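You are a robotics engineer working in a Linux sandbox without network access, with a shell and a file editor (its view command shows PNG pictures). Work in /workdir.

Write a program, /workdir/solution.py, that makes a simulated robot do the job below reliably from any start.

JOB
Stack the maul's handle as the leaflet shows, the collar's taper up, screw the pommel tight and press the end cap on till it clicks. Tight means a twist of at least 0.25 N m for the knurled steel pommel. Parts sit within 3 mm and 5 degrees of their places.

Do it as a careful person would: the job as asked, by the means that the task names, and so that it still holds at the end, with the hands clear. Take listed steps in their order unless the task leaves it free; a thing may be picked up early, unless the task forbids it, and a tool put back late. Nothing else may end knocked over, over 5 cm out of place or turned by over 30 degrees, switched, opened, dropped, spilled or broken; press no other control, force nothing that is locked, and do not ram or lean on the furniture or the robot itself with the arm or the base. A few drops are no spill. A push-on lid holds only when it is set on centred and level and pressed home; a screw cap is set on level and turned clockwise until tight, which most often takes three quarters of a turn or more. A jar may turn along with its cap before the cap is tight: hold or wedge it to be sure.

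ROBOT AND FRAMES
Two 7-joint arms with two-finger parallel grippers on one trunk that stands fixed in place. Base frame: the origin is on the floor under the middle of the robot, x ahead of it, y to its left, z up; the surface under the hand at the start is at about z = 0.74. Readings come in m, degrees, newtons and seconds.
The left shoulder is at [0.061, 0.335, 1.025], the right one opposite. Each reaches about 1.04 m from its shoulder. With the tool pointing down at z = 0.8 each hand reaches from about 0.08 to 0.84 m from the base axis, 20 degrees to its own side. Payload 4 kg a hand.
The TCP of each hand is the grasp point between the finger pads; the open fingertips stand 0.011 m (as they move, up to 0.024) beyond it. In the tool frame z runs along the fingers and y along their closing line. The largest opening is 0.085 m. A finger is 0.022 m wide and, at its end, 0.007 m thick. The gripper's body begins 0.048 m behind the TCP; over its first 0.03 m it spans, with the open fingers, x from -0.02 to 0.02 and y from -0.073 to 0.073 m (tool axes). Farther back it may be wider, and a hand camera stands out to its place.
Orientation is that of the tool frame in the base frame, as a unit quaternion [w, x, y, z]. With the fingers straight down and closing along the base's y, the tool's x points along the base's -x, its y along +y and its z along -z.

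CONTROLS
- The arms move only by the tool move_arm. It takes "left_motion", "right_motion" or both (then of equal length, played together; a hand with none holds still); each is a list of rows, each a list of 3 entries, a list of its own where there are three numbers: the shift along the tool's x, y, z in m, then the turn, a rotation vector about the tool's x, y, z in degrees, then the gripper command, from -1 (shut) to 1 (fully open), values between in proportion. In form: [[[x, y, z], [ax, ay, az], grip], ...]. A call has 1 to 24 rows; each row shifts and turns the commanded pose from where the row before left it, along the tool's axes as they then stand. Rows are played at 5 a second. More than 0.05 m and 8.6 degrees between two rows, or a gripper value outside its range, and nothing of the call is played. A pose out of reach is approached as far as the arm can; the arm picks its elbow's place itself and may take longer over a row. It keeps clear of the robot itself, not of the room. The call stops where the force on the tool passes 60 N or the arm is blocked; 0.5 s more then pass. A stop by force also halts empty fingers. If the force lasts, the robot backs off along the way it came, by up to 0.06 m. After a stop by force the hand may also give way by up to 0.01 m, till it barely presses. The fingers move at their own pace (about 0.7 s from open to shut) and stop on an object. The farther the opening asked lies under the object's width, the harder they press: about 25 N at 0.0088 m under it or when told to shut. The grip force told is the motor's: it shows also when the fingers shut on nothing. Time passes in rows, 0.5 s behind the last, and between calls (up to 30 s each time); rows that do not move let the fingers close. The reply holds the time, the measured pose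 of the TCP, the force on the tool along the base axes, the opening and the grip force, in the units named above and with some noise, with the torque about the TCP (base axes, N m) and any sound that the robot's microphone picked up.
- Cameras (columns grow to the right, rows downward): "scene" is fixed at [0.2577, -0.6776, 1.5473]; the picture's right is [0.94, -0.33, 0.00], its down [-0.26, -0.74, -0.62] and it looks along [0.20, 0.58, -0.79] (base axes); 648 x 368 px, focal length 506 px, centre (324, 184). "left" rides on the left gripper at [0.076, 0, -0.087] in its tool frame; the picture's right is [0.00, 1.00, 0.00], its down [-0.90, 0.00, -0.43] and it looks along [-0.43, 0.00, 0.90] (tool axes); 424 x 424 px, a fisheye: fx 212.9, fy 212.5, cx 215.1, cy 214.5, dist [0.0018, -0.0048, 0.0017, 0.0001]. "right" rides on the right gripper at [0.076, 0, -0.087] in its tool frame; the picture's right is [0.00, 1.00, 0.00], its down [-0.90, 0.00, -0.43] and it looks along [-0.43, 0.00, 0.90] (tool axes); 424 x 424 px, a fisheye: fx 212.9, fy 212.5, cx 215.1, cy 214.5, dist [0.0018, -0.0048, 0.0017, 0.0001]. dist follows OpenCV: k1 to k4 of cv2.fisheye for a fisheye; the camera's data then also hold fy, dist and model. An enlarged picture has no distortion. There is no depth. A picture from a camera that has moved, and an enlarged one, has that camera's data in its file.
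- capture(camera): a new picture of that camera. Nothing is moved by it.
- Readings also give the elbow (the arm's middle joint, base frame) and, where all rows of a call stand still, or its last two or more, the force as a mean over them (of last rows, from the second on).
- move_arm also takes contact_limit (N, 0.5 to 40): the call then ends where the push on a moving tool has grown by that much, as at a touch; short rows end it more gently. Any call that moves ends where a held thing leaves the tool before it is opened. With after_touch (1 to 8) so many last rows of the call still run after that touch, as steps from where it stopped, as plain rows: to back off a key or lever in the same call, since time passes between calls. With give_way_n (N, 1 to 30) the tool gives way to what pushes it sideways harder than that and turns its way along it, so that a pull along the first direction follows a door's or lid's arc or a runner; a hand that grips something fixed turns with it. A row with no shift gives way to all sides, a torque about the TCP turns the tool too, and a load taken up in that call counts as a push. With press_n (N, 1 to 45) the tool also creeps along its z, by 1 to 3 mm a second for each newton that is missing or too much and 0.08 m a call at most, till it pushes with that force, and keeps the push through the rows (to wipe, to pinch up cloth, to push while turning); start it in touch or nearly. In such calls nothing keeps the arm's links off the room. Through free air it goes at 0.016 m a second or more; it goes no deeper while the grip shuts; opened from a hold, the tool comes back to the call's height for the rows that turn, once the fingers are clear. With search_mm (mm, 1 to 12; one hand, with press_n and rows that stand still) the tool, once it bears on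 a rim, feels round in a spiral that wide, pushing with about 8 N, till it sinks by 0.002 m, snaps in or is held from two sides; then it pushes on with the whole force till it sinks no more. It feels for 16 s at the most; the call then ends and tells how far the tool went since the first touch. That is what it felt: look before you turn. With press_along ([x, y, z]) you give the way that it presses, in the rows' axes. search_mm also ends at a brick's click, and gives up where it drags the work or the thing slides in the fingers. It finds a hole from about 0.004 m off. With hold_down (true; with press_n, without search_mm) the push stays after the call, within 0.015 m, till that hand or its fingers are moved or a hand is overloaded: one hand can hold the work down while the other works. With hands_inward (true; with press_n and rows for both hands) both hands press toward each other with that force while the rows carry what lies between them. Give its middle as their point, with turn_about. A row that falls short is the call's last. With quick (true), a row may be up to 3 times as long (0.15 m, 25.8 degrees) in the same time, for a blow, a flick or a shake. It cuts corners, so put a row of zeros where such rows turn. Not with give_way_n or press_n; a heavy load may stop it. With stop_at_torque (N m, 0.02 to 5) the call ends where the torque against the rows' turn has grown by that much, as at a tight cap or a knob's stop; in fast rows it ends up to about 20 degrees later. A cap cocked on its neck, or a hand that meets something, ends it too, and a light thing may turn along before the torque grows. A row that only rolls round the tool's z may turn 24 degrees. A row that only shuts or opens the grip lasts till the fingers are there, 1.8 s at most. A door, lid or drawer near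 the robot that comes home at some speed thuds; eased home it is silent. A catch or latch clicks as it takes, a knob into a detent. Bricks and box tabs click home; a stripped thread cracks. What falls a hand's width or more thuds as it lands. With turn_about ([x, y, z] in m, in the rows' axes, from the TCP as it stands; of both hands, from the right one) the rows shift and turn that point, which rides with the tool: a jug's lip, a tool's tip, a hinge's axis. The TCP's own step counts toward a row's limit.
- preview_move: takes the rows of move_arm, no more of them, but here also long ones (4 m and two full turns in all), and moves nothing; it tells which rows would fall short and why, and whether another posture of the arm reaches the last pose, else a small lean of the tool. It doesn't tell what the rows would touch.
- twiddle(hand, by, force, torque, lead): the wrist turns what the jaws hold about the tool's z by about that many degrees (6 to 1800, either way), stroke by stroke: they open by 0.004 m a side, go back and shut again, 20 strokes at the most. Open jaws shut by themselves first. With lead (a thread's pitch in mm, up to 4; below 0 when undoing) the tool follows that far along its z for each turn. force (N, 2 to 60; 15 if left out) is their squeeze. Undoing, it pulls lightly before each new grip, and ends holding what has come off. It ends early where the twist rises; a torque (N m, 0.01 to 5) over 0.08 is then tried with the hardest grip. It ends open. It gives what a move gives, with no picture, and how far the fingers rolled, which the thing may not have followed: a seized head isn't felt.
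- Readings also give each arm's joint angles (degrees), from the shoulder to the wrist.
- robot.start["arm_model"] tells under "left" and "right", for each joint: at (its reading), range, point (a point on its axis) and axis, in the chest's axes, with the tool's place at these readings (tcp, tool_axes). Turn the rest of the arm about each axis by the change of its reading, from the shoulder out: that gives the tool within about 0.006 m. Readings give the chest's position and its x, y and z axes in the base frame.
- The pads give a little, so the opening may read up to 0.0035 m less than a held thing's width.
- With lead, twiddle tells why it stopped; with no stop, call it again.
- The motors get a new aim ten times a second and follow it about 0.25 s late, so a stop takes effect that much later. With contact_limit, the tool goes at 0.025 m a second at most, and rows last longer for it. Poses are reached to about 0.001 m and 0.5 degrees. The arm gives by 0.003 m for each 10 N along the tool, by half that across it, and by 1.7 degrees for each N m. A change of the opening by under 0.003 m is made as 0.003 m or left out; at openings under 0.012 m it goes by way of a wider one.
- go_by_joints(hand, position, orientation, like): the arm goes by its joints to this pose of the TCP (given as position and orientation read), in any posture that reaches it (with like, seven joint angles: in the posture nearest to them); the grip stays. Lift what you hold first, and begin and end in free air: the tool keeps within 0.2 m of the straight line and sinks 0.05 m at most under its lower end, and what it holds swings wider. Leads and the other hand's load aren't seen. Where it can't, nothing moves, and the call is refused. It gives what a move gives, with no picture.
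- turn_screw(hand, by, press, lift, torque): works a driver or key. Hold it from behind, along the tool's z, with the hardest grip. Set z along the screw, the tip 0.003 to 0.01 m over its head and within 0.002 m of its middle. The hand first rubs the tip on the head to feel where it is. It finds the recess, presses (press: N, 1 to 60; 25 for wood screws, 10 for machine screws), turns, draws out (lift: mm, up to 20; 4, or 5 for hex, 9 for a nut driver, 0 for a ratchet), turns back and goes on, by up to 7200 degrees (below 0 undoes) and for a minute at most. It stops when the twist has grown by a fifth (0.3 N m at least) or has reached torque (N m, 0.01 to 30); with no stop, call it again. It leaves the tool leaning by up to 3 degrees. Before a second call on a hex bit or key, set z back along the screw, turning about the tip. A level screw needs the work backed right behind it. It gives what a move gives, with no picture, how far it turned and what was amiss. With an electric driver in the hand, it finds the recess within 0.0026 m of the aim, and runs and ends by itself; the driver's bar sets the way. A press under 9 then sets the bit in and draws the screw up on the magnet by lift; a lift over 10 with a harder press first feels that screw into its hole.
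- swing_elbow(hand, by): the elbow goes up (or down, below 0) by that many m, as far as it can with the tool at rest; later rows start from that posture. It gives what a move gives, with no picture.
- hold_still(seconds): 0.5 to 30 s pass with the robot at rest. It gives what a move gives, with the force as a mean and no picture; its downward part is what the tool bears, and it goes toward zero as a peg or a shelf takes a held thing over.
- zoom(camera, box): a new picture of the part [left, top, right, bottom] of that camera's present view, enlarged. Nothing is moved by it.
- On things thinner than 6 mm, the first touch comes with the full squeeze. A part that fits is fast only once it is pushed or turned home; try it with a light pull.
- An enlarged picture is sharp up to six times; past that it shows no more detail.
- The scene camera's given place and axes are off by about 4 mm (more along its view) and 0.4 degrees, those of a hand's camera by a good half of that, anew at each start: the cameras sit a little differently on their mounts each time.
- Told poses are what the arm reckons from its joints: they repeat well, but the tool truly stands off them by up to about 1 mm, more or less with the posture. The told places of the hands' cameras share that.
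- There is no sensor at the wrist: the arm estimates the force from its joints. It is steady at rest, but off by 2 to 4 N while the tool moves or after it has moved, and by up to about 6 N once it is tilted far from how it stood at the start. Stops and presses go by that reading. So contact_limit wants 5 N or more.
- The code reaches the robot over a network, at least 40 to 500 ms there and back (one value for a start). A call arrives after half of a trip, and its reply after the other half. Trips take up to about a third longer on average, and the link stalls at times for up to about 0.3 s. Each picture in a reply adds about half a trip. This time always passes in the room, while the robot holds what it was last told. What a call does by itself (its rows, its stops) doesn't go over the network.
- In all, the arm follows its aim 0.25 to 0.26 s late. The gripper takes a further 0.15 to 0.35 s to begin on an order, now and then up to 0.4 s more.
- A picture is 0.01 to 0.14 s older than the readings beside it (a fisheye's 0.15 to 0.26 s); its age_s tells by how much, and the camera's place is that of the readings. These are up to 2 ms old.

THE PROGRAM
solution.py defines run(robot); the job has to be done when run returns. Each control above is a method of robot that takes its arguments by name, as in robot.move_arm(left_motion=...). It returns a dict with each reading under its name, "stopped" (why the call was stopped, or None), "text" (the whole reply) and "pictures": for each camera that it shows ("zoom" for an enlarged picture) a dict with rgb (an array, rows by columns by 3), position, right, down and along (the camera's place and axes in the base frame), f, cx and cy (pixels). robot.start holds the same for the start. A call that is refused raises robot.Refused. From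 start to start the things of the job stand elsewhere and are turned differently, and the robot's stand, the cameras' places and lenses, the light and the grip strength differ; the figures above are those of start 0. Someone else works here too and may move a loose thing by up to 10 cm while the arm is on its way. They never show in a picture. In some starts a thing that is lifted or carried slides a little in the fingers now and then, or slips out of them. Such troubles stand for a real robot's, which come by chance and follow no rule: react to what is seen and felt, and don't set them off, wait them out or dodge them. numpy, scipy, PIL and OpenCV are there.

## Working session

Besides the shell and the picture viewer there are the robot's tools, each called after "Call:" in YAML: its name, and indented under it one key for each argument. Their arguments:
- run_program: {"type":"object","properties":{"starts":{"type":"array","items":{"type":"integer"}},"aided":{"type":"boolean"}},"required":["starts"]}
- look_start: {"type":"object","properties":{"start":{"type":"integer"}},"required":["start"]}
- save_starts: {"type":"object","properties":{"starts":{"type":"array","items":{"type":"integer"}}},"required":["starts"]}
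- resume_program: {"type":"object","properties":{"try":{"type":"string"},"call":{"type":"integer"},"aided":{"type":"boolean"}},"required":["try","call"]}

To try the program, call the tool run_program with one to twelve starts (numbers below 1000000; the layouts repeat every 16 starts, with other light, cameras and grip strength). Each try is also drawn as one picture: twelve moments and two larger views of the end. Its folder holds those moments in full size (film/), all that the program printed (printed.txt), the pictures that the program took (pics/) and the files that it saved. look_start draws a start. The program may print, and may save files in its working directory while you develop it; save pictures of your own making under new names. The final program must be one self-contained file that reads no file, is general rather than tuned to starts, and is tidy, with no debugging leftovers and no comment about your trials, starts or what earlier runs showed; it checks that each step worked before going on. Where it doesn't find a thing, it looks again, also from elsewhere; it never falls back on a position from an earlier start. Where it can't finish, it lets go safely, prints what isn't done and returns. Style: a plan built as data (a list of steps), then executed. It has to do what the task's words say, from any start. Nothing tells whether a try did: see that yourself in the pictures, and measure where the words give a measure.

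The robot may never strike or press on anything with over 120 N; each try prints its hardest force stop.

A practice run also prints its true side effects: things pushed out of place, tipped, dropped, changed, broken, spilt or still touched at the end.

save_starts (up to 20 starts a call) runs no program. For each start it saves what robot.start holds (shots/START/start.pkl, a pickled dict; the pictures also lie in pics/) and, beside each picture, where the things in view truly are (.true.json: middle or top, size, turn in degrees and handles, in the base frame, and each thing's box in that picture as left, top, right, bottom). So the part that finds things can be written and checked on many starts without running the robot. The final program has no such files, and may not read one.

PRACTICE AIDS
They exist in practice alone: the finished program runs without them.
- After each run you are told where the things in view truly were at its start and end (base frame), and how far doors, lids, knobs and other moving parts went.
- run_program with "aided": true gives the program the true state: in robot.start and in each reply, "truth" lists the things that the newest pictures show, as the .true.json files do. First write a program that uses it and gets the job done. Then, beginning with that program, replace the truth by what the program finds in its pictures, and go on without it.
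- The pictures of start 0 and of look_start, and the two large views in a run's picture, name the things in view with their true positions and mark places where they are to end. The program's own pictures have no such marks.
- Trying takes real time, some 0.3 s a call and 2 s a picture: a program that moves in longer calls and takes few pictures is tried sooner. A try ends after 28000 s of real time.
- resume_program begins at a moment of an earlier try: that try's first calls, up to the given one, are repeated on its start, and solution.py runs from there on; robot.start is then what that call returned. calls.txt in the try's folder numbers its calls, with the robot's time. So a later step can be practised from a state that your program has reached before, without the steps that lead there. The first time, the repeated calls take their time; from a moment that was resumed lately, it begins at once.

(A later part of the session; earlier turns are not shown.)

```bash
cd /workdir && wc -l src/*.py && cat src/50_arm.py && cat src/80_plan.py
```

```text
   96 src/10_head.py
   92 src/20_shapes.py
  162 src/30_view.py
  178 src/40_find.py
  233 src/50_arm.py
  156 src/60_bench.py
  588 src/70_job.py
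   49 src/80_plan.py
 1554 total
# ---------------------------------------------------------------- arms

def tool_axes(yaw, lean=(0.0, 0.0, 0.0)):
    """The tool's axes when it points down, is turned by the yaw and then leans about its own axes."""
    return turn(yaw * UP) @ np.diag([-1.0, 1.0, -1.0]) @ turn(lean)


def tip_length(opening):
    """How far the fingertips stand beyond the TCP."""
    return math.sqrt(0.0575 ** 2 - (opening / 2 - 0.0055) ** 2) - 0.033


def hand_clearance(position, axes, width, opening, balls):
    """The least gap between balls (x, y, z, radius) and the hand whose fingers close from the opening to the width."""
    tip, outer = tip_length(width), opening / 2 + 0.009
    # Each box: x from, x to, |y| from, |y| to, z from, z to, rounding.
    boxes = np.array([[-0.011, 0.011, width / 2, outer, -0.03, tip, 0.0],
                      [-0.02, 0.02, 0.0, outer + 0.028, -0.085, -0.015, 0.0],
                      [-0.055, 0.098, 0.0, 0.018, -0.12, -0.085, 0.0],
                      [0.0, 0.079, 0.0, 0.046, -0.165, -0.14, 0.0],
                      [0.0, 0.0, 0.0, 0.0, -0.3, -0.09, 0.042]])
    local = (balls[:, :3] - position) @ axes
    local[:, 1] = np.abs(local[:, 1])
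    outside = np.maximum(boxes[:, None, 0:6:2] - local, local - boxes[:, None, 1:6:2]).clip(0)
    return (np.linalg.norm(outside, axis=2) - boxes[:, 6:] - balls[:, 3]).min()


class Arm:
    """One arm with its gripper and camera; both arms share the newest readings."""

    UPPER_ARM, FOREARM, WRIST = 0.421, 0.314, 0.31
    REACH = (0.27, 0.715)

    def __init__(self, robot, side, readings):
        self.robot, self.side, self.readings = robot, side, readings
        self.sign = 1 if side == "left" else -1
        self.shoulder = np.array([0.061, 0.335 * self.sign, 1.025])
        self.rest_yaw = 180 - 90 * self.sign
        self.lens = robot.start["pictures"][side]
        self.mount = {key: self.axes.T @ self.lens[key] for key in ("right", "down", "along")}
        self.mount_offset = self.axes.T @ (self.lens["position"] - self.position)
        self.correction = np.zeros(6)
        self.grey = np.zeros(3)
        self.grip = 1.0
        self.parked = False
        self.stalled = False
        self.sounds = []

    @property
    def position(self):
        return np.array(self.readings[self.side + "_position"])

    @property
    def axes(self):
        return Rotation.from_quat(np.roll(self.readings[self.side + "_orientation"], -1)).as_matrix()

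    @property
    def opening(self):
        return self.readings[self.side + "_opening"]

    @property
    def joints(self):
        return self.readings[self.side + "_joint angles"]

    @property
    def yaw(self):
        rough = self.middle_yaw(self.position) - self.sign * self.joints[6]
        return rough + (bearing(self.axes[:, 1]) - 90 - rough + 180) % 360 - 180

    @property
    def lean(self):
        return turn_of(tool_axes(self.yaw).T @ self.axes)

    @property
    def wound_up(self):
        """Whether the arm has stalled, or its shoulder has tipped over backward and turned toward its stop."""
        return self.stalled or self.joints[1] < 0 and abs(self.joints[0]) > 90

    def middle_yaw(self, position):
        """The yaw at which the last joint stands in the middle of its range."""
        return bearing(position - self.shoulder) + 180

    def easy_yaw(self, position, yaw):
        middle = self.middle_yaw(position)
        return float(np.clip(yaw, middle - 100, middle + 100))

    def within_reach(self, position, pointing=-UP):
        """The position, drawn toward or away from the shoulder on its level until the arm reaches it."""
        wrist = position - self.WRIST * pointing - self.shoulder
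        near, far = (math.sqrt(max(reach ** 2 - wrist[2] ** 2, 0.01)) for reach in self.REACH)
        out = math.hypot(wrist[0], wrist[1])
        return position + at_height(wrist, 0.0) * (np.clip(out, near, far) / out - 1)

    def reaches(self, position, pointing=-UP):
        return apart(self.within_reach(position, pointing), position) < MM

    def reaching_up_posture(self, position, axes):
        """The joint angles for a pose with the elbow on top and the wrist bent backward."""
        wrist = position - self.WRIST * axes[:, 2] - self.shoulder
        span = np.linalg.norm(wrist)
        raised = tilt_of(wrist / span) - corner_angle(self.UPPER_ARM, span, self.FOREARM)
        bent = 180 - corner_angle(self.UPPER_ARM, self.FOREARM, span)
        forearm = turn(bearing(wrist) * UP) @ turn([0.0, raised + bent, 0.0])
        roll, flex, twist = Rotation.from_matrix(forearm.T @ axes).as_euler("ZYZ", degrees=True)
        angles = [-bearing(wrist), raised, 0.0, bent, roll % 360 - 180, -flex, twist]
        return [angle * self.sign if joint % 2 == 0 else angle for joint, angle in enumerate(angles)]

    def can_travel(self, position, axes):
        """Whether the wrist bends far enough to keep these axes at the travelling height above the position."""
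        above = self.within_reach(at_height(position, TRAVEL_Z), axes[:, 2])
        return self.reaching_up_posture(above, axes)[5] > -114

    def call(self, control, **arguments):
        reply = getattr(self.robot, control)(**arguments)
        self.readings.update(reply)
        self.sounds.append(str(reply.get("heard", "")))
        self.parked = False
        return reply

    def rows(self, waypoints, step, degrees=7.0):
        """The rows that lead through waypoints (position, yaw, lean), bending the way to stay within reach."""
        position, axes, rows = self.position, self.axes, []
        start = np.r_[position, self.yaw, self.lean]
        for waypoint in waypoints:
            change = np.r_[waypoint] - start
            swing = abs(change[3]) + np.linalg.norm(change[4:])
            count = max(1, math.ceil(np.linalg.norm(change[:3]) / step), math.ceil(swing / degrees))
            for pose in start + np.outer(np.arange(1, count + 1) / count, change):
                next_axes = tool_axes(pose[3], pose[4:])
                shift = self.within_reach(pose[:3], next_axes[:, 2]) - position
                shift *= min(1.0, 1.2 * step / (np.linalg.norm(shift) + 1e-9))
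                rows.append([(axes.T @ shift).tolist(), turn_of(axes.T @ next_axes).tolist(), self.grip])
                position, axes = position + shift, next_axes
            start = start + change
        return rows

    def play(self, rows, **limits):
        """Plays the rows and tells why they were stopped, if they were."""
        for first in range(0, len(rows), 24):
            stopped = self.call("move_arm", **{self.side + "_motion": rows[first:first + 24]}, **limits)["stopped"]
            if stopped:
                return stopped
        return None

    def waypoint(self, position, yaw=None, lean=None):
        return position, self.yaw if yaw is None else yaw, self.lean if lean is None else lean

    def glide(self, waypoints):
        stopped = self.play(self.rows(waypoints, 0.04))
        if stopped:
            raise Setback(f"the {self.side} arm was stopped: {stopped}")

    def move(self, position, yaw=None, lean=None, via=(), precision=0.005):
        """Goes through free air to the pose, by way of other positions, and makes sure of arriving."""
        goal = self.waypoint(position, yaw, lean)
        target = self.within_reach(position, tool_axes(*goal[1:])[:, 2])
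        waypoints = [self.waypoint(via[0])] + [(point, *goal[1:]) for point in via[1:]] if via else []
        if via:
            self.lift_elbow()
        for _ in range(3):
            self.glide(waypoints + [goal])
            miss, waypoints = np.linalg.norm(self.position - target), []
            if miss < precision or miss > 0.02:
                break
        if miss > 0.005:
            self.stalled = True
            raise Setback(f"the {self.side} arm fell short")

    def feel(self, position, yaw=None, lean=None, limit=6, step=0.005):
        """Goes slowly to the pose and tells whether it got there untouched."""
        return not self.play(self.rows([self.waypoint(position, yaw, lean)], step), contact_limit=limit)

    def lift_elbow(self):
        """Raises the elbow if it has strayed out to the side, where a wall may be."""
        if self.sign * self.readings[self.side + "_elbow"][1] > max(0.43, self.sign * self.position[1] + 0.02):
            self.call("swing_elbow", hand=self.side, by=0.2)

    def rise(self, z=TRAVEL_Z):
        if self.position[2] < z - 0.005:
            self.move(at_height(self.position, z))

    def set_opening(self, opening):
        """Sets the opening that the next rows ask for."""
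        self.grip = float(np.clip(opening / 0.085 * 2 - 1, -1, 1))

    def work_fingers(self, opening):
        self.set_opening(opening)
        self.play([[[0.0] * 3, [0.0] * 3, self.grip]])

    def park(self):
        if not self.parked:
            self.unwind()
            self.move(np.array([0.40, 0.43 * self.sign, 1.08]), 180 - 60 * self.sign, np.zeros(3),
                      via=[at_height(self.position, max(self.position[2], TRAVEL_Z))])
            self.parked = True

    def go_by_joints(self, position, axes, like):
        """Goes to the pose in the posture nearest to the given one, and tells whether it got there."""
        orientation = np.roll(Rotation.from_matrix(axes).as_quat(), 1)
        try:
            return not self.call("go_by_joints", hand=self.side, position=list(map(float, position)),
                                 orientation=orientation.tolist(), like=list(map(float, like)))["stopped"]
        except self.robot.Refused:
            return False

    def take_posture(self):
        """Goes to the posture from which the whole board is reached without a twist of the arm."""
        return any(self.go_by_joints([x, y * self.sign, z], tool_axes(180 - 60 * self.sign), [0, 10, 0, 85, 0, 85, 60])
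                   for x, y, z in ((0.42, 0.30, 1.10), (0.40, 0.42, 1.15), (0.50, 0.25, 1.12)))

    def unwind(self):
        """Takes the posture anew if the arm is wound up, going back toward its side until that can be done."""
        if self.wound_up:
            self.stalled = False
            for point in np.linspace(at_height(self.position, 1.08), [0.42, 0.30 * self.sign, 1.10], 5):
                self.glide([self.waypoint(point)])
                if self.position[2] > 1.03 and self.take_posture():
                    return

    def look(self, points=None):
        """A view from the hand's camera: all it sees, or enlarged round the points."""
        if points is None:
            return View(self.robot.capture(camera=self.side)["pictures"][self.side], self.correction)
        pose = {key: self.axes @ way for key, way in self.mount.items()}
        camera = Camera({**self.lens, **pose, "position": self.position + self.axes @ self.mount_offset})
        pixels, size = camera.project(points), self.lens["rgb"].shape[0]
        low, high = pixels.min(axis=0).clip(0, size), pixels.max(axis=0).clip(0, size)
        side = int(np.clip((high - low).max(), size / 6 + 1, size))
        left, top = (int(corner) for corner in np.clip((low + high - side) / 2, 0, size - side))
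        reply = self.robot.zoom(camera=self.side, box=[left, top, left + side, top + side])
        return View(reply["pictures"]["zoom"], self.correction)


# ---------------------------------------------------------------- the plan

@dataclass
class Step:
    name: str
    action: Callable
    arguments: tuple = ()


PLAN = [
    Step("bring the arms into posture", Job.take_postures),
    Step("find the board", Job.find_the_board),
    Step("find the maul", Job.find_the_maul),
    *[Step(f"calibrate the {side} camera", Job.calibrate, (side,)) for side in ("right", "left")],
    Step("measure the board", Job.find_the_board),
    Step("find the parts", Job.find_the_parts),
    Step("stand the maul safely", Job.steady_the_maul),
    *[Step(f"stack part {number} ({kind})", Job.stack, (kind,)) for number, kind in enumerate(HANDLE, 1)],
    Step("set the pommel on", Job.set_pommel_on),
    Step("screw the pommel tight", Job.screw_pommel),
    Step("set the cap on", Job.set_cap_on),
    Step("press the cap home", Job.press_cap),
    Step("take the hands away", Job.clear_hands),
]


def carry_out(job, step):
    """Does one step, mending setbacks and trying again."""
    for attempt in range(TRIES):
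        try:
            if attempt:
                job.recover()
            return step.action(job, *step.arguments)
        except Setback as setback:
            print(f"{step.name}: {setback}")
    raise Unfinished(f"{TRIES} tries failed")


def run(robot):
    job = Job(robot)
    for number, step in enumerate(PLAN):
        try:
            carry_out(job, step)
        except (Unfinished, robot.Refused) as trouble:
            print(f"Stopped at '{step.name}': {trouble}")
            print("Not done:", "; ".join(step.name for step in PLAN[number:]))
            job.give_up()
            return
    print("The maul is assembled.")
```

```bash
cd /workdir && cat src/10_head.py && cat build.sh && cat dev/footer.py
```

```text
"""Assembles the leather-handled maul: stacks the handle, screws the pommel tight and presses the cap on.

Things are found by laying models of their edges onto the hand cameras' pictures.
Lengths are in metres and angles in degrees unless a name says otherwise.
"""
import math
from collections import Counter
from dataclasses import dataclass, field
from itertools import product
from typing import Callable

import cv2
import numpy as np
from scipy import ndimage
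from scipy.spatial.transform import Rotation

HANDLE = ("collar", "black", "red", "shim", "orange", "cream", "orange", "cream", "shim", "red", "black")
PARTS = HANDLE + ("pommel", "cap")

MM = 0.001
UP = np.array([0.0, 0.0, 1.0])
TABLE_Z = 0.740
BOARD_Z = 0.754
BOARD_HALF = np.array([0.17, 0.36])
SHIM_RISE = 0.008
HEAD_RADIUS = 0.029
HEAD_HEIGHT = 0.072
TANG_HEIGHT = 0.193
THREAD_PITCH_MM = 1.25
THREAD_START = 0.0057
CAP_SEAT = 0.1855

HOVER_Z = 0.83
TRAVEL_Z = 1.0
SURVEY_Z = 1.09
SIDEWAYS = np.array([0.0, 72.0, 0.0])
CLEARLY = 0.42
FAINTLY = 0.3
TRIES = 12


class Setback(Exception):
    """Something went wrong that a fresh look and another try may mend."""


class Unfinished(Exception):
    """The job can't be taken further."""


def unit(vector):
    return np.asarray(vector, float) / np.linalg.norm(vector)


def apart(a, b):
    """Distance between two places as seen from above."""
    return math.hypot(a[0] - b[0], a[1] - b[1])


def at_height(point, z):
    return np.array([point[0], point[1], z])


def heading(degrees):
    return np.array([math.cos(math.radians(degrees)), math.sin(math.radians(degrees)), 0.0])


def bearing(vector):
    return math.degrees(math.atan2(vector[1], vector[0]))


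def turn(vector_degrees):
    return Rotation.from_rotvec(vector_degrees, degrees=True).as_matrix()


def turn_of(matrix):
    return Rotation.from_matrix(matrix).as_rotvec(degrees=True)


def tilt_of(axis):
    return math.degrees(math.acos(np.clip(axis[2], -1.0, 1.0)))


def corner_angle(a, b, opposite):
    """The angle between a triangle's sides a and b."""
    return math.degrees(math.acos(np.clip((a * a + b * b - opposite * opposite) / (2 * a * b), -1.0, 1.0)))


def circle(centre, radius, axis=UP, count=24):
    angles = np.linspace(0, 2 * np.pi, count, endpoint=False)
    return centre + radius * np.c_[np.cos(angles), np.sin(angles)] @ np.linalg.svd(axis[None])[2][1:]


def circles(centre, radii):
    return np.vstack([circle(centre, radius) for radius in radii])


#!/bin/sh
# build.sh [dev]
cd /workdir; cat src/*.py > solution.py; [ "$1" = dev ] && cat dev/footer.py >> solution.py; python -c "import ast;ast.parse(open('solution.py').read())"; wc -l solution.py


# ---- dev only
import pickle as _pk, time as _tm, traceback as _tb
_LOG=open('log.txt','w'); _DATA=[]; _ST={'truth':[], 'job':None,'ey':(0,0)}
def _L(*a): 
    j=_ST['job']; _LOG.write('%6.1f '%(j.arms[0].readings['clock'] if j else 0)+' '.join(str(x) for x in a)+'\n'); _LOG.flush()
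def _r(v,k=1000,n=1): return np.round(np.asarray(v,float)*k,n).tolist()
def _near(p,name=''):
    u=[t for t in _ST['truth'] if 'centre' in t and name in t['name'] and 'board' not in t['name']]
    return min(u,key=lambda t:np.linalg.norm(t['centre']-p)) if u else None
def _vs(p,name=''):
    t=_near(p,name); return '' if t is None else 'true %s err %s tilt %s'%(t['name'].replace(' leather washer',''),_r(p-t['centre']),t.get('tilt'))
class _Rob:
    def __init__(s,r): s._r=r; s.start=r.start; s.Refused=r.Refused
    def __getattr__(s,n):
        def f(**k):
            try: r=getattr(s._r,n)(**k)
            except s._r.Refused as e: _L('REFUSED',n,e); raise
            if 'right_elbow' in r: _ST['ey']=(min(_ST['ey'][0],r['right_elbow'][1]),max(_ST['ey'][1],r['left_elbow'][1]))
            if n=='move_arm':
                h='left' if 'left_motion' in k else 'right'; q=r[h+'_joint angles']
                if abs(r[h+'_elbow'][1])>0.47 or abs(q[0])>90 or 'out of reach' in r['text']: _L('  posture',h,q,'elbow',r[h+'_elbow'],'at',r[h+'_position'],'/'.join(f.name for f in _tb.extract_stack()[-7:-3]),'SHORT'*('out of reach' in r['text']))
            if n in('zoom','capture'):
                _ST['truth']=r.get('truth',[]); pic=dict(list(r['pictures'].values())[0]); pic['rgb']=cv2.imencode('.png',pic['rgb'])[1]
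                j=_ST['job']; a=[a for a in j.arms if a.side==k['camera']][0]
                tag='/'.join(f.name for f in _tb.extract_stack()[-5:-2])
                _DATA.append(dict(tag=tag,arm=a.side,pic=pic,pose=(a.position,a.axes),opening=a.opening,truth=_ST['truth'],clock=a.readings['clock'],corr=a.correction.copy(),grey=a.grey.copy(),stacked=list(j.bench.stacked),foot=j.bench.foot,board=j.bench.board and (j.bench.board.centre,j.bench.board.yaw),held=j.held and (j.held.part.kind,j.held.offset,j.held.axis)))
            elif n=='preview_move': _L('  preview',r['text'][:200])
            elif r.get('stopped') or r.get('heard') or n!='move_arm':
                h=k.get('hand') or ('left' if 'left_motion' in k else 'right')
                _L('  ',n,h,str(r.get('stopped'))[:70],r.get('heard',''),'z',r[h+'_position'][2],'F',r[h+'_ft_force'],'o',r[h+'_opening'],*([r[h+'_joint angles'],r.get('fingers rolled','')] if n!='move_arm' else []))
            return r
        return f
def _wrap(o,n,after):
    g=o if isinstance(o,dict) else None; f=g[n] if g is not None else getattr(o,n)
    def w(*a,**k):
        r=f(*a,**k); after(r,*a,**k); return r
    if g is not None: g[n]=w
    else: setattr(o,n,w)
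_wrap(globals(),'identify',lambda r,v,spot,small,*a:_L('  #%d id'%(len(_DATA)-1),r and (r.kind,round(tilt_of(r.axis)),{k:round(float(x),2) for k,x in r.votes.items()}),'small'*small,_r(spot[:2],n=0),_vs(r.centre if r else spot)))
_wrap(globals(),'camera_correction',lambda r,*a:_L('  calib',_r(r[0][:3]),_r(r[0][3:],1,2),_r(r[1])))
_wrap(globals(),'find_board',lambda r,*a:_L('  board',r and (_r(r.centre),r.yaw)))
_wrap(Job,'fit_maul',lambda r,*a,**k:_L('  #%d maul'%(len(_DATA)-1),round(r[2],2),'tilt',round(tilt_of(r[1]),1),_r(r[0]),_vs(r[0],'head')))
_wrap(Job,'choose',lambda r,*a:_L('  choose',r[0].kind,_r(r[0].centre),r[1].arm.side,round(r[1].yaw),r[1].lean[1],r[1].direct))
_wrap(Job,'pick',lambda r,j,k:_L('  picked',k,j.held.arm.opening,_r(j.held.offset)))
_wrap(Job,'line_up',lambda r,j:_L('  lined',_r(j.held.offset),round(tilt_of(-j.held.axis),1),'miss',_r((j.held.centre-r)[:2])))
_wrap(Job,'lower_to',lambda r,j,z,**k:_L('  lowered',_r(z),_r(r),j.held.arm.readings[j.held.arm.side+'_ft_force']))
def _seated(r,j,v,g,k,seat,t):
    e=j.bench.on_maul(seat+SHAPES[k].height/2); f=v.fit(SHAPES[k],e,UP,0.002,0.0005,0.2)
    _L('  #%d shown'%(len(_DATA)-1),k,r,round(f[2],2),round(tilt_of(f[1]),1),_r((v.on_level(f[0],e[2])-e)[:2]),_vs(e,k))
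_wrap(Job,'seated_in',_seated)
_carry=carry_out
def carry_out(job,step):
    _ST['job']=job; _L('STEP',step.name); return _carry(job,step)
_print=print
def print(*a): _L('PRINT',*a); _print(*[str(x)[:110] for x in a])
_run=run
def run(robot):
    try: _run(_Rob(robot))
    finally:
        _L('elbows',_ST['ey'],'board',_r(_ST['job'].bench.board.centre[:2]),'cpu',_tm.process_time(),'pics',len(_DATA)); _pk.dump(_DATA,open('data.pkl','wb'))
```

```bash
cd /workdir && cat src/70_job.py | sed -n 1,300p
```

```text
# ---------------------------------------------------------------- the job

@dataclass
class Held:
    """A part in a hand, with its centre and axis in the tool's axes; opening and direct are its grasp's."""
    arm: Arm
    part: Part
    offset: np.ndarray
    axis: np.ndarray
    opening: float
    direct: bool

    @property
    def centre(self):
        return self.arm.position + self.arm.axes @ self.offset

    @property
    def present(self):
        return abs(self.arm.opening - 2 * self.part.shape.radius) < 0.0035


class Job:
    """The steps of the assembly. Each checks its outcome and raises Setback if it has to be tried again."""

    def __init__(self, robot):
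        readings = dict(robot.start)
        self.arms = [Arm(robot, side, readings) for side in ("left", "right")]
        self.bench = Bench()
        self.held = None
        self.holder = None
        self.released = None
        self.maul_lost = False
        self.clicked = False

    # ------------------------------------------------------------ getting about

    def use(self, arm):
        """Gets the other arm out of this one's way."""
        for other in self.arms:
            if other is not arm and other is not self.holder:
                other.park()
        return arm

    def nearest_arm(self, point):
        """The arm that is best placed to work above the point; one that holds a part stays out."""
        if self.held:
            return self.held.arm
        return min(self.arms, key=lambda arm: abs(apart(point, arm.shoulder) - 0.4) + 0.08 * arm.parked)

    def fly(self, arm, position, yaw, lean=np.zeros(3), precision=0.005):
        """Takes the hand to a pose by way of a height that clears the tang."""
        self.use(arm).unwind()
        top = max(TRAVEL_Z, position[2])
        via = [at_height(arm.position, max(TRAVEL_Z, min(top, arm.position[2]))), at_height(position, top)]
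        arm.move(position, yaw, lean, via, precision)

    def carry_low(self, goal):
        """Moves the held part level toward the goal, as far as the way is clear, so that it can't fall far."""
        arm = self.held.arm
        end = self.bench.low_way(arm, self.held.opening, goal)
        if arm.position[2] < HOVER_Z and apart(arm.position, end) > 0.01 and not arm.wound_up:
            arm.move(end)

    # ------------------------------------------------------------ looking

    def overlook(self, spot, swing=0.0):
        """Puts a hand's camera high above the spot."""
        arm = self.nearest_arm(spot)
        yaw = arm.rest_yaw + swing * arm.sign
        self.fly(arm, at_height(spot + 0.04 * heading(yaw), SURVEY_Z), yaw)
        return arm

    def tiles(self, offsets):
        """Places along the board, beginning on the side of the arm that is out."""
        side = next((arm.sign for arm in self.arms if not arm.parked), 1)
        return [self.bench.board.place(0.0, side * offset) for offset in offsets]

    def scan(self, spot, margin=0.1, swing=0.0):
        """Renews what is known of the parts and pegs round the spot, up to the margin beside the board."""
        bench, half = self.bench, np.array([0.17 + min(margin, 0.1), 0.15])
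        arm = self.overlook(spot, swing)
        wide = arm.look(spot + circle(0 * UP, 1.0) * [0.22, 0.18, 0.0])

        def on_bench(point):
            depth = bench.board.edge(point)[0]
            on_table = greenness_of(wide.colour(circle(point, 0.026)) - arm.grey) > 0.12
            return depth > -0.025 or depth > -margin and on_table

        def found(radii, least):
            return [point for point in round_things(wide, spot, half + 0.02, BOARD_Z + 0.009, radii, least)
                    if on_bench(point) and not bench.behind_maul(point, wide.eye)]

        def elsewhere(point):
            return (np.abs(point - spot)[:2] > half).any() or not wide.shows(wide.project(point), 15)

        rings = found((13, 20), 0.55)
        spots = [(point, True) for point in found((7, 11), 0.72)] + [(point, False) for point in rings]
        bench.pegs = [peg for peg in bench.pegs if elsewhere(peg)]
        bench.pegs += [peg for peg in found((3, 5), 0.5) if bench.board.edge(peg)[0] > 0.01
                       and warmth_of(wide.colour(circle(peg, 0.002)) - arm.grey) > 0.15]
        bench.parts = [part for part in bench.parts
                       if elsewhere(part.centre) or any(apart(part.centre, point) < 0.01 for point, _ in spots)]
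        view = None
        for point, small in sorted(spots, key=lambda entry: entry[1]):
            known = next((part for part in bench.parts if apart(part.centre, point) < part.shape.radius + 0.006), None)
            if elsewhere(point) or known and (known.sure or small):
                continue
            if not (view and view.shows(view.project(circle(point, 0.034))).all()):
                view = arm.look(circle(point, 0.04))
            bench.note(identify(view, point, small, bench.board, arm.grey, known), known)

    def survey(self, enough):
        """Looks over the bench, from ever other places and ever wider, until enough() says so, which it tells."""
        bench = self.bench
        for margin, swing, offsets in ((0.04, 0, (0.29, 0.09, -0.09, -0.29)),
                                       (0.12, 70, (0.42, 0.2, 0.0, -0.2, -0.42)),
                                       (0.25, 140, (0.5, 0.3, 0.1, -0.1, -0.3, -0.5))):
            for part in bench.parts:
                if bench.lacking(part.kind) < 0:
                    part.votes.clear()
            for spot in self.tiles(offsets):
                if enough():
                    return True
                self.scan(spot, margin, swing)
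        return enough()

    def fit_maul(self, view, reach=0.006, height_slack=0.001):
        """The maul's centre, axis and agreement in the view, near where it was last seen."""
        shape = maul_shape(self.bench.round_tang)
        return view.fit(shape, self.bench.on_maul(shape.height / 2), UP, reach, height_slack, 0.4)

    def tang_tip(self, view, least):
        """Where the view shows the tang's tip; least is the agreement asked for."""
        centre, axis, agreement = self.fit_maul(view)
        if agreement < least or tilt_of(axis) > 2:
            self.maul_lost = True
            raise Setback("the maul is not where it was")
        return at_height(centre + axis * TANG_HEIGHT / 2, self.bench.foot[2] + TANG_HEIGHT)

    def sight_maul(self, view):
        """Renews the maul's place from a clear view and gives the tang's tip."""
        tip = self.tang_tip(view, CLEARLY)
        self.bench.foot = tip - TANG_HEIGHT * UP
        return tip

    def above_maul(self, arm, swing=0.0):
        """A view of the whole maul from above it, with the wrist as it is or else swung from its middle."""
        position = at_height(self.bench.foot, TRAVEL_Z)
        self.fly(arm, position, arm.middle_yaw(position) + swing if swing else arm.easy_yaw(position, arm.yaw))
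        return arm.look(self.bench.maul_frame())

    def seated_in(self, view, grey, kind, seat, tolerance):
        """Whether the view shows that kind of part level on the tang, its underside at the seat's height."""
        self.sight_maul(view)
        shape = SHAPES[kind]
        expected = self.bench.on_maul(seat + shape.height / 2)
        centre, axis, agreement = view.fit(shape, expected, UP, 0.002, 0.0005, 0.2)
        top = centre + axis * shape.height / 2
        kinds = kinds_by_colour(view, top, shape.radius, circle(self.bench.foot, 0.045), grey)
        return kind in kinds and agreement > 0.35 and apart(view.on_level(centre, expected[2]), expected) < tolerance

    def seated(self, arm, kind, seat, tolerance=0.0016):
        views = (self.above_maul(arm, swing) for swing in (0, 70, -70))
        return any(self.seated_in(view, arm.grey, kind, seat, tolerance) for view in views)

    # ------------------------------------------------------------ setting out

    def take_postures(self):
        waiting = [arm for arm in self.arms if not arm.take_posture()]
        for arm in waiting:
            if not arm.take_posture():
                arm.park()

    def find_the_board(self):
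        for x, y in ((0.45, 0.28), (0.40, 0.22), (0.52, 0.36)):
            for arm in self.arms:
                arm.move(np.array([x, y * arm.sign, 1.10]), arm.rest_yaw, np.zeros(3))
            views = [arm.look() for arm in self.arms]
            board = find_board(views)
            if board:
                self.bench.board = board
                for arm, view in zip(self.arms, views):
                    points = [board.place(across, along * arm.sign) for across, along
                              in product(np.linspace(-0.15, 0.15, 9), np.linspace(0.1, 0.34, 9))]
                    arm.grey = view.colour(np.array(points))
                return
        raise Unfinished("the board is nowhere to be seen")

    def find_the_maul(self):
        bench = self.bench
        near = [] if bench.foot is None else [bench.foot]
        for swing, offsets in ((0, (0.1, -0.1, -0.3, 0.3)), (70, (0.0, 0.2, 0.42, -0.2, -0.42))):
            for spot in near + self.tiles(offsets):
                arm = self.overlook(spot, swing)
                wide = arm.look(spot + circle(0 * UP, 1.0) * [0.22, 0.18, 0.0])
                tops = round_things(wide, spot, (0.26, 0.2), BOARD_Z + HEAD_HEIGHT - 0.003, (25, 32), 0.5)
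                for top in [top for top in tops if bench.board.edge(top)[0] > -0.1][:3]:
                    bench.foot = at_height(top, bench.board.level(top))
                    if bench.board.edge(top)[0] > -0.015:
                        bench.foot[2] = BOARD_Z
                    centre, _, agreement = self.fit_maul(arm.look(bench.maul_frame()), 0.016, 0.004)
                    if agreement > CLEARLY + 0.04:
                        bench.foot, self.maul_lost = at_height(centre, bench.foot[2]), False
                        return
        raise Unfinished("the maul is nowhere to be seen standing")

    def calibrate(self, side):
        """Finds how a hand's camera sits on its mount, by looking at the maul with the wrist turned three ways."""
        arm = next(arm for arm in self.arms if arm.side == side)
        arm.correction, sightings = np.zeros(6), []
        for swing in (-90, 1, 90):
            view = self.above_maul(arm, swing * arm.sign)
            centre, axis, agreement = self.fit_maul(view, 0.012, 0.004)
            if agreement > CLEARLY:
                sightings.append((view, centre, axis))
        if len(sightings) < 2:
            self.maul_lost = True
            raise Setback("the maul is not where it was")
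        correction, misfit = camera_correction(sightings, self.bench.foot[2] + TANG_HEIGHT / 2)
        if misfit > 0.002:
            raise Setback("the looks at the maul disagree")
        arm.correction = correction
        self.sight_maul(arm.look(self.bench.maul_frame()))

    def find_the_parts(self):
        if not self.survey(lambda: all(self.bench.lacking(kind) <= 0 for kind in SHAPES)):
            print("Not seen yet:", ", ".join(kind for kind in SHAPES if self.bench.lacking(kind) > 0))

    def steady_the_maul(self):
        """Sets the maul a little farther onto the board if it stands so near the edge that it could topple."""
        bench = self.bench
        depth, out = bench.board.edge(bench.foot)
        if not -0.04 < depth < 0.022:
            return
        balls = np.array([[*part.centre, part.shape.radius] for part in bench.parts]
                         + [[*peg, -0.025] for peg in bench.pegs]).reshape(-1, 4)
        spots = [bench.foot + (depth - inward) * out + aside * np.cross(UP, out)
                 for inward, aside in product((0.026, 0.032), np.linspace(-0.03, 0.03, 7))]
        spot = max(spots, key=lambda spot: (np.hypot(*(balls[:, :2] - spot[:2]).T) - balls[:, 3]).min(initial=0.06)
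                   - 0.1 * apart(spot, bench.foot))
        arm = self.nearest_arm(bench.foot)
        arm.set_opening(0.03)
        swing = (bearing(out) - arm.middle_yaw(bench.foot) + 90) % 180 - 90
        tip = self.sight_maul(self.above_maul(arm, swing or 1))
        grip, lift = tip - 0.012 * UP, BOARD_Z - bench.foot[2] + 0.005
        arm.move(tip + 0.03 * UP, precision=0.0004)
        if not arm.feel(grip):
            raise Setback("the fingers met the tang")
        arm.work_fingers(0.0)
        try:
            arm.move(at_height(spot, grip[2] + lift), via=[grip + lift * UP])
        finally:
            arm.feel(at_height(arm.position, grip[2] + lift - 0.0055), limit=12, step=0.002)
            arm.work_fingers(0.03)
            bench.foot = at_height(arm.position, BOARD_Z)
        self.sight_maul(self.above_maul(arm))
        if bench.board.edge(bench.foot)[0] < 0.015:
            raise Setback("the maul still stands at the edge")

    # ------------------------------------------------------------ taking parts

    def choose(self, kind):
        """A loose part of that kind and the way to grasp it."""
        bench = self.bench
        if not self.survey(lambda: bool(bench.loose(kind))):
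            raise Unfinished(f"no {kind} can be found")
        parts = sorted(bench.loose(kind),
                       key=lambda part: (not part.sure, part.hard_to_catch, apart(part.centre, bench.foot)))
        for part in parts:
            grasp = bench.best_grasp(part, self.arms)
            if grasp:
                bench.tried.append((part.centre, grasp.yaw))
                return part, grasp
        self.lose(parts[0])
        raise Setback(f"the fingers can't get at the {kind}")

    def inspect(self, arm, part):
        """The part as it shows close up, or None if it is gone."""
        view, small = arm.look(circle(part.centre, 0.048)), part.kind == "cap"
        radii = (7, 11) if small else (12, 20)
        spots = round_things(view, part.centre, (0.02, 0.02), part.centre[2] + 0.003, radii, 0.4)
        for spot in spots[:1] + [part.centre + part.axis * part.shape.height / 3]:
            seen = identify(view, spot, small, self.bench.board, arm.grey, part)
            if seen:
                return seen
        return None

    def lose(self, part):
        """Forgets where the part was and looks for it round there."""
        self.bench.forget(part)
        self.scan(at_height(part.centre, BOARD_Z), margin=0.1)

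    def pick(self, kind):
        """Lifts a part of that kind off the bench."""
        part, grasp = self.choose(kind)
        arm = grasp.arm
        arm.set_opening(grasp.opening)
        self.fly(arm, at_height(grasp.position, grasp.position[2] + HOVER_Z - 0.778), grasp.yaw, grasp.lean)
        seen = self.inspect(arm, part)
        if not seen:
```

```bash
cd /workdir && cat src/70_job.py | sed -n 300,600p
```

```text
        if not seen:
            self.lose(part)
            raise Setback(f"the {kind} is not where it was")
        self.bench.note(seen, part)
        better = self.bench.best_grasp(seen, [arm], like=grasp)
        if seen.kind != kind or not better or apart(seen.centre, part.centre) > 0.012:
            raise Setback(f"the {kind} lies otherwise than it seemed")
        grasp, part = better, seen
        arm.move(grasp.position + 0.018 * UP, grasp.yaw, grasp.lean, precision=0.0004)
        if part.hard_to_catch:
            # Only fingertips that touch the board catch a shim that lies flat on it.
            arm.feel(grasp.position - 0.005 * UP, step=0.002)
        else:
            arm.feel(grasp.position)
        if arm.position[2] > grasp.position[2] + part.shape.height / 2 + 1.5 * MM:
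            self.lose(part)
            raise Setback(f"the fingers met something over the {kind}")
        arm.work_fingers(0.0)
        offset = arm.axes.T @ (part.centre - arm.position) * [1, 0, 1]
        held = Held(arm, part, offset, arm.axes.T @ part.axis, grasp.opening, grasp.direct)
        if not held.present:
            arm.work_fingers(grasp.opening)
            self.lose(part)
            raise Setback(f"the fingers missed the {kind}")
        self.held = held
        self.bench.forget(part)
        arm.move(at_height(arm.position, arm.position[2] + BOARD_Z + 0.04 - part.centre[2]))

    def set_down(self):
        """Lays the held part on a free place of the board, a shim on a rest if there is one."""
        held, bench = self.held, self.bench
        arm, shape = held.arm, held.part.shape
        spot = bench.free_rest(arm, self.arms) if held.part.thin else None
        if spot is None:
            spot = bench.free_spot(arm, self.arms)
        axis = arm.axes @ held.axis
        underside = held.centre[2] - shape.height / 2 * axis[2] - shape.radius * np.hypot(*axis[:2])
        fingertip = (arm.position + tip_length(arm.opening) * arm.axes[:, 2])[2] - 0.011 * abs(arm.axes[2, 0])
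        drop = min(underside - spot[2], fingertip - BOARD_Z) - MM
        goal = at_height(spot - arm.axes @ held.offset, arm.position[2] - drop)
        self.carry_low(goal)
        if apart(arm.position, goal) > 0.02 or arm.position[2] > HOVER_Z:
            self.fly(arm, goal + 0.02 * UP, arm.yaw, arm.lean)
        else:
            arm.move(goal + 0.02 * UP, via=[at_height(goal, arm.position[2])])
        arm.feel(goal)
        arm.work_fingers(held.opening)
        self.held = None
        held.part.centre, held.part.axis = spot + shape.height / 2 * UP, UP
        arm.rise(HOVER_Z)
        seen = self.inspect(arm, held.part)
        bench.note(seen)
        if not seen:
            self.lose(held.part)

    def fetch(self, kind):
        """Gets a part of that kind level and firm into a hand that reaches the tang, with new grips if need be."""
        for _ in range(3):
            if not self.held:
                self.pick(kind)
            held = self.held
            if held.direct and not (held.part.hard_to_catch and self.bench.free_rest(held.arm, self.arms) is not None):
                return
            self.set_down()
        raise Setback(f"the {kind} doesn't come to lie level")

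    # ------------------------------------------------------------ assembling

    def line_up(self):
        """Brings the held part level and centred just above the tang's tip, which it gives."""
        held, bench = self.held, self.bench
        arm, shape = held.arm, held.part.shape
        self.carry_low(bench.foot)
        position = bench.on_maul(TANG_HEIGHT + 0.073)
        self.fly(arm, position, arm.easy_yaw(position, arm.yaw))
        for swing in (50, -50, None):
            if not held.present:
                raise Setback(f"the {held.part.kind} has left the fingers")
            view = arm.look(np.vstack([bench.maul_frame(), circle(held.centre, shape.radius + 0.009)]))
            centre, axis, agreement = view.fit(shape, held.centre, arm.axes @ held.axis, 0.005, 0.0015, 4)
            if agreement > 0.35 and self.fit_maul(view)[2] > CLEARLY or swing is None:
                break
            arm.move(position, arm.middle_yaw(position) + swing)
        tip = self.sight_maul(view)
        if agreement > 0.35:
            held.offset, held.axis = arm.axes.T @ (centre - arm.position) * [1, 0, 1], arm.axes.T @ axis
        if agreement <= 0.35 or tilt_of(axis) > 12 or abs(held.offset[0]) > 0.008:
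            self.set_down()
            raise Setback(f"the {held.part.kind} has shifted in the fingers")
        pitch = math.degrees(math.atan2(-held.axis[0], -held.axis[2]))
        lean = np.array([0.0, -pitch if abs(pitch) > 1.5 else 0.0, 0.0])
        goal = tip + (shape.height / 2 + 0.005) * UP - tool_axes(arm.yaw, lean) @ held.offset
        arm.move(goal, lean=lean, precision=0.0003)
        return tip

    def lower_to(self, z, **manner):
        """Lowers the held part until its underside is at that height or it is stopped; gives the height reached."""
        held = self.held
        half = held.part.shape.height / 2
        held.arm.feel(held.arm.position + (z + half - held.centre[2]) * UP, **manner)
        if not held.present:
            raise Setback(f"the {held.part.kind} has left the fingers")
        return held.centre[2] - half

    def let_go(self):
        """Opens the fingers on the tang, having made sure that the maul is still under them."""
        held = self.held
        self.tang_tip(held.arm.look(self.bench.maul_frame()), FAINTLY)
        held.arm.work_fingers(held.opening)
        self.held, self.released = None, held.arm

    def put_on(self, kind, seat, thread_on):
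        """Fetches a part, has thread_on lower it from above the tang's tip, and makes sure that it sits at its seat."""
        if not self.released:
            self.fetch(kind)
            thread_on(self.line_up())
            self.let_go()
        seated = self.seated(self.released, kind, seat)
        self.released = None
        if seated:
            self.bench.stacked.append(kind)
        elif self.survey(lambda: self.bench.lacking(kind) <= 0):
            raise Setback(f"the {kind} has not stayed on the tang")
        else:
            raise Unfinished(f"the {kind} doesn't sit in its place")

    def stack(self, kind):
        bench = self.bench

        def thread_on(tip):
            if self.lower_to(tip[2] - 0.016, step=0.004) > tip[2] - 0.012:
                raise Setback(f"the {kind} doesn't go onto the tang")
            palm_limit = tip[2] - 0.044 + self.held.centre[2] - self.held.arm.position[2] - SHAPES[kind].height / 2
            self.lower_to(max(palm_limit, bench.foot[2] + bench.stack_height + 0.0025), step=0.01)

        self.put_on(kind, bench.stack_height, thread_on)

    def set_pommel_on(self):
        seat = self.bench.stack_height + THREAD_START

        def thread_on(tip):
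            z = tip[2] - TANG_HEIGHT + seat
            if self.lower_to(z - 0.001, step=0.003) > z + 0.003:
                raise Setback("the pommel doesn't go onto the tang")

        self.put_on("pommel", seat, thread_on)

    def side_way(self, yaw):
        """The places, from high up to the grip, through which a hand comes to the head's side."""
        grip, back = self.bench.on_maul(0.053), heading(yaw)
        return at_height(grip + 0.09 * back, 1.06), grip + 0.09 * back, grip + 0.008 * back

    def side_grips(self):
        """The arms and yaws that can hold the head for the other arm, those with most room in the joints first."""
        grips, balls = [], self.bench.tall_things()
        for (arm, other), swing in product((self.arms, self.arms[::-1]), range(-40, 41, 10)):
            yaw = arm.rest_yaw + swing * arm.sign
            axes, way = tool_axes(yaw, SIDEWAYS), self.side_way(yaw)
            postures = np.array([arm.reaching_up_posture(point, axes) for point in way])
            room = min((145 - postures[:, 3]).min(), (postures[:, 3] - 25).min(), (117 + postures[:, 5]).min())
            if (room > 5 and other.reaches(at_height(self.bench.foot, TRAVEL_Z))
                    and hand_clearance(way[1], axes, 0.085, 0.085, balls) > 0.015):
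                grips.append((room, arm, yaw))
        return [(arm, yaw) for _, arm, yaw in sorted(grips, key=lambda grip: -grip[0])]

    def hold_head(self):
        """Grips the head from the side, so that it can't turn along with the pommel."""
        for arm, yaw in self.side_grips():
            axes, (high, beside, grip) = tool_axes(yaw, SIDEWAYS), self.side_way(yaw)
            self.use(arm).rise()
            arm.work_fingers(0.085)
            if arm.go_by_joints(high, axes, arm.reaching_up_posture(high, axes)):
                break
        else:
            raise Setback("neither hand can get beside the head")
        self.holder = arm
        arm.move(beside)
        self.tang_tip(arm.look(self.bench.maul_frame()), FAINTLY)
        if not arm.feel(grip, limit=8, step=0.01):
            raise Setback("the hand met something beside the head")
        arm.work_fingers(0.0)
        if abs(arm.opening - 2 * HEAD_RADIUS) > 0.004:
            raise Setback("the fingers missed the head")

    def release_head(self):
        arm = self.holder
        high, beside, _ = self.side_way(arm.yaw)
        arm.work_fingers(0.085)
        arm.move(at_height(beside, arm.position[2]))
        arm.move(high)
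        if not arm.take_posture():
            raise Setback(f"the {arm.side} arm finds no way back from the head")
        self.holder = None

    def twist(self, arm, by, torque):
        """Turns the pommel on, from the middle of the wrist's range, and tells whether the torque was reached."""
        arm.move(arm.position, arm.middle_yaw(arm.position) + 20)
        stopped = arm.call("twiddle", hand=arm.side, by=by, force=15, lead=THREAD_PITCH_MM, torque=torque)["stopped"]
        if stopped and "twist" not in stopped:
            raise Setback(f"the {arm.side} arm was stopped: {stopped}")
        return bool(stopped)

    def screw_pommel(self):
        bench, shape = self.bench, SHAPES["pommel"]
        self.hold_head()
        arm = next(arm for arm in self.arms if arm is not self.holder)
        arm.set_opening(0.055)
        tip = self.tang_tip(self.above_maul(arm, 20), FAINTLY)
        seat = bench.stack_height - shape.height
        grip = at_height(tip, bench.foot[2] + seat + 0.007 + tip_length(2 * shape.radius))
        arm.move(grip + 0.025 * UP, precision=0.0003)
        if not arm.feel(grip):
            raise Setback("the fingers met the pommel's top")
        if not any(self.twist(arm, 720, 0.35) for _ in range(5)):
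            raise Setback("the pommel doesn't come tight")
        self.twist(arm, 90, 0.45)
        arm.rise()
        arm.park()
        self.release_head()
        if not self.seated(arm, "pommel", seat, tolerance=0.0012):
            raise Setback("the pommel is not down on the stack")

    def push_cap(self, push):
        """Makes the push and listens for the cap's click."""
        for arm in self.arms:
            arm.sounds.clear()
        try:
            push()
        finally:
            self.clicked |= any("snap" in sound or "click" in sound for arm in self.arms for sound in arm.sounds)

    def set_cap_on(self):
        def thread_on(tip):
            z = tip[2] - TANG_HEIGHT + CAP_SEAT
            if self.lower_to(z + 0.001, step=0.002) > z + 0.004:
                raise Setback("the cap doesn't go onto the tang")
            self.lower_to(z - 0.009, limit=20, step=0.001)

        self.put_on("cap", CAP_SEAT, lambda tip: self.push_cap(lambda: thread_on(tip)))

    def press_cap(self):
        """Presses the cap home with the shut fingertips, unless it has clicked already as it was set on."""
        if self.clicked:
            return
        arm = self.nearest_arm(self.bench.foot)
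        tip = self.sight_maul(self.above_maul(arm))
        top = tip + (CAP_SEAT - TANG_HEIGHT + SHAPES["cap"].height + tip_length(0.0)) * UP
        arm.work_fingers(0.0)
        arm.move(top + 0.012 * UP, precision=0.0004)
        self.push_cap(lambda: arm.feel(top - 0.01 * UP, limit=30, step=0.001))
        arm.rise()
        arm.work_fingers(0.04)
        if not (self.seated(arm, "cap", CAP_SEAT) and self.clicked):
            raise Setback("the cap doesn't click")

    def clear_hands(self):
        for arm in self.arms:
            arm.park()

    # ------------------------------------------------------------ mending and giving up

    def recover(self):
        """After a setback: frees the hands of what they can't go on with and looks for what has got lost."""
        held = self.held
        if held and not held.present:
            self.held = None
            held.arm.work_fingers(held.opening)
            held.part.centre = held.centre
            self.lose(held.part)
            if apart(held.part.centre, self.bench.foot) < 0.006 and self.bench.lacking(held.part.kind) > 0:
                self.released = held.arm
        if self.holder:
            for arm in self.arms:
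                if arm is not self.holder:
                    arm.park()
            self.release_head()
            self.maul_lost = True
        if self.maul_lost:
            self.find_the_maul()

    def give_up(self):
        """Leaves whatever is held on the bench and takes the hands away."""
        for action in (self.recover, lambda: self.held and self.set_down(), self.clear_hands):
            try:
                action()
            except (Setback, Unfinished, self.arms[0].robot.Refused) as trouble:
                print("While letting go:", trouble)
```

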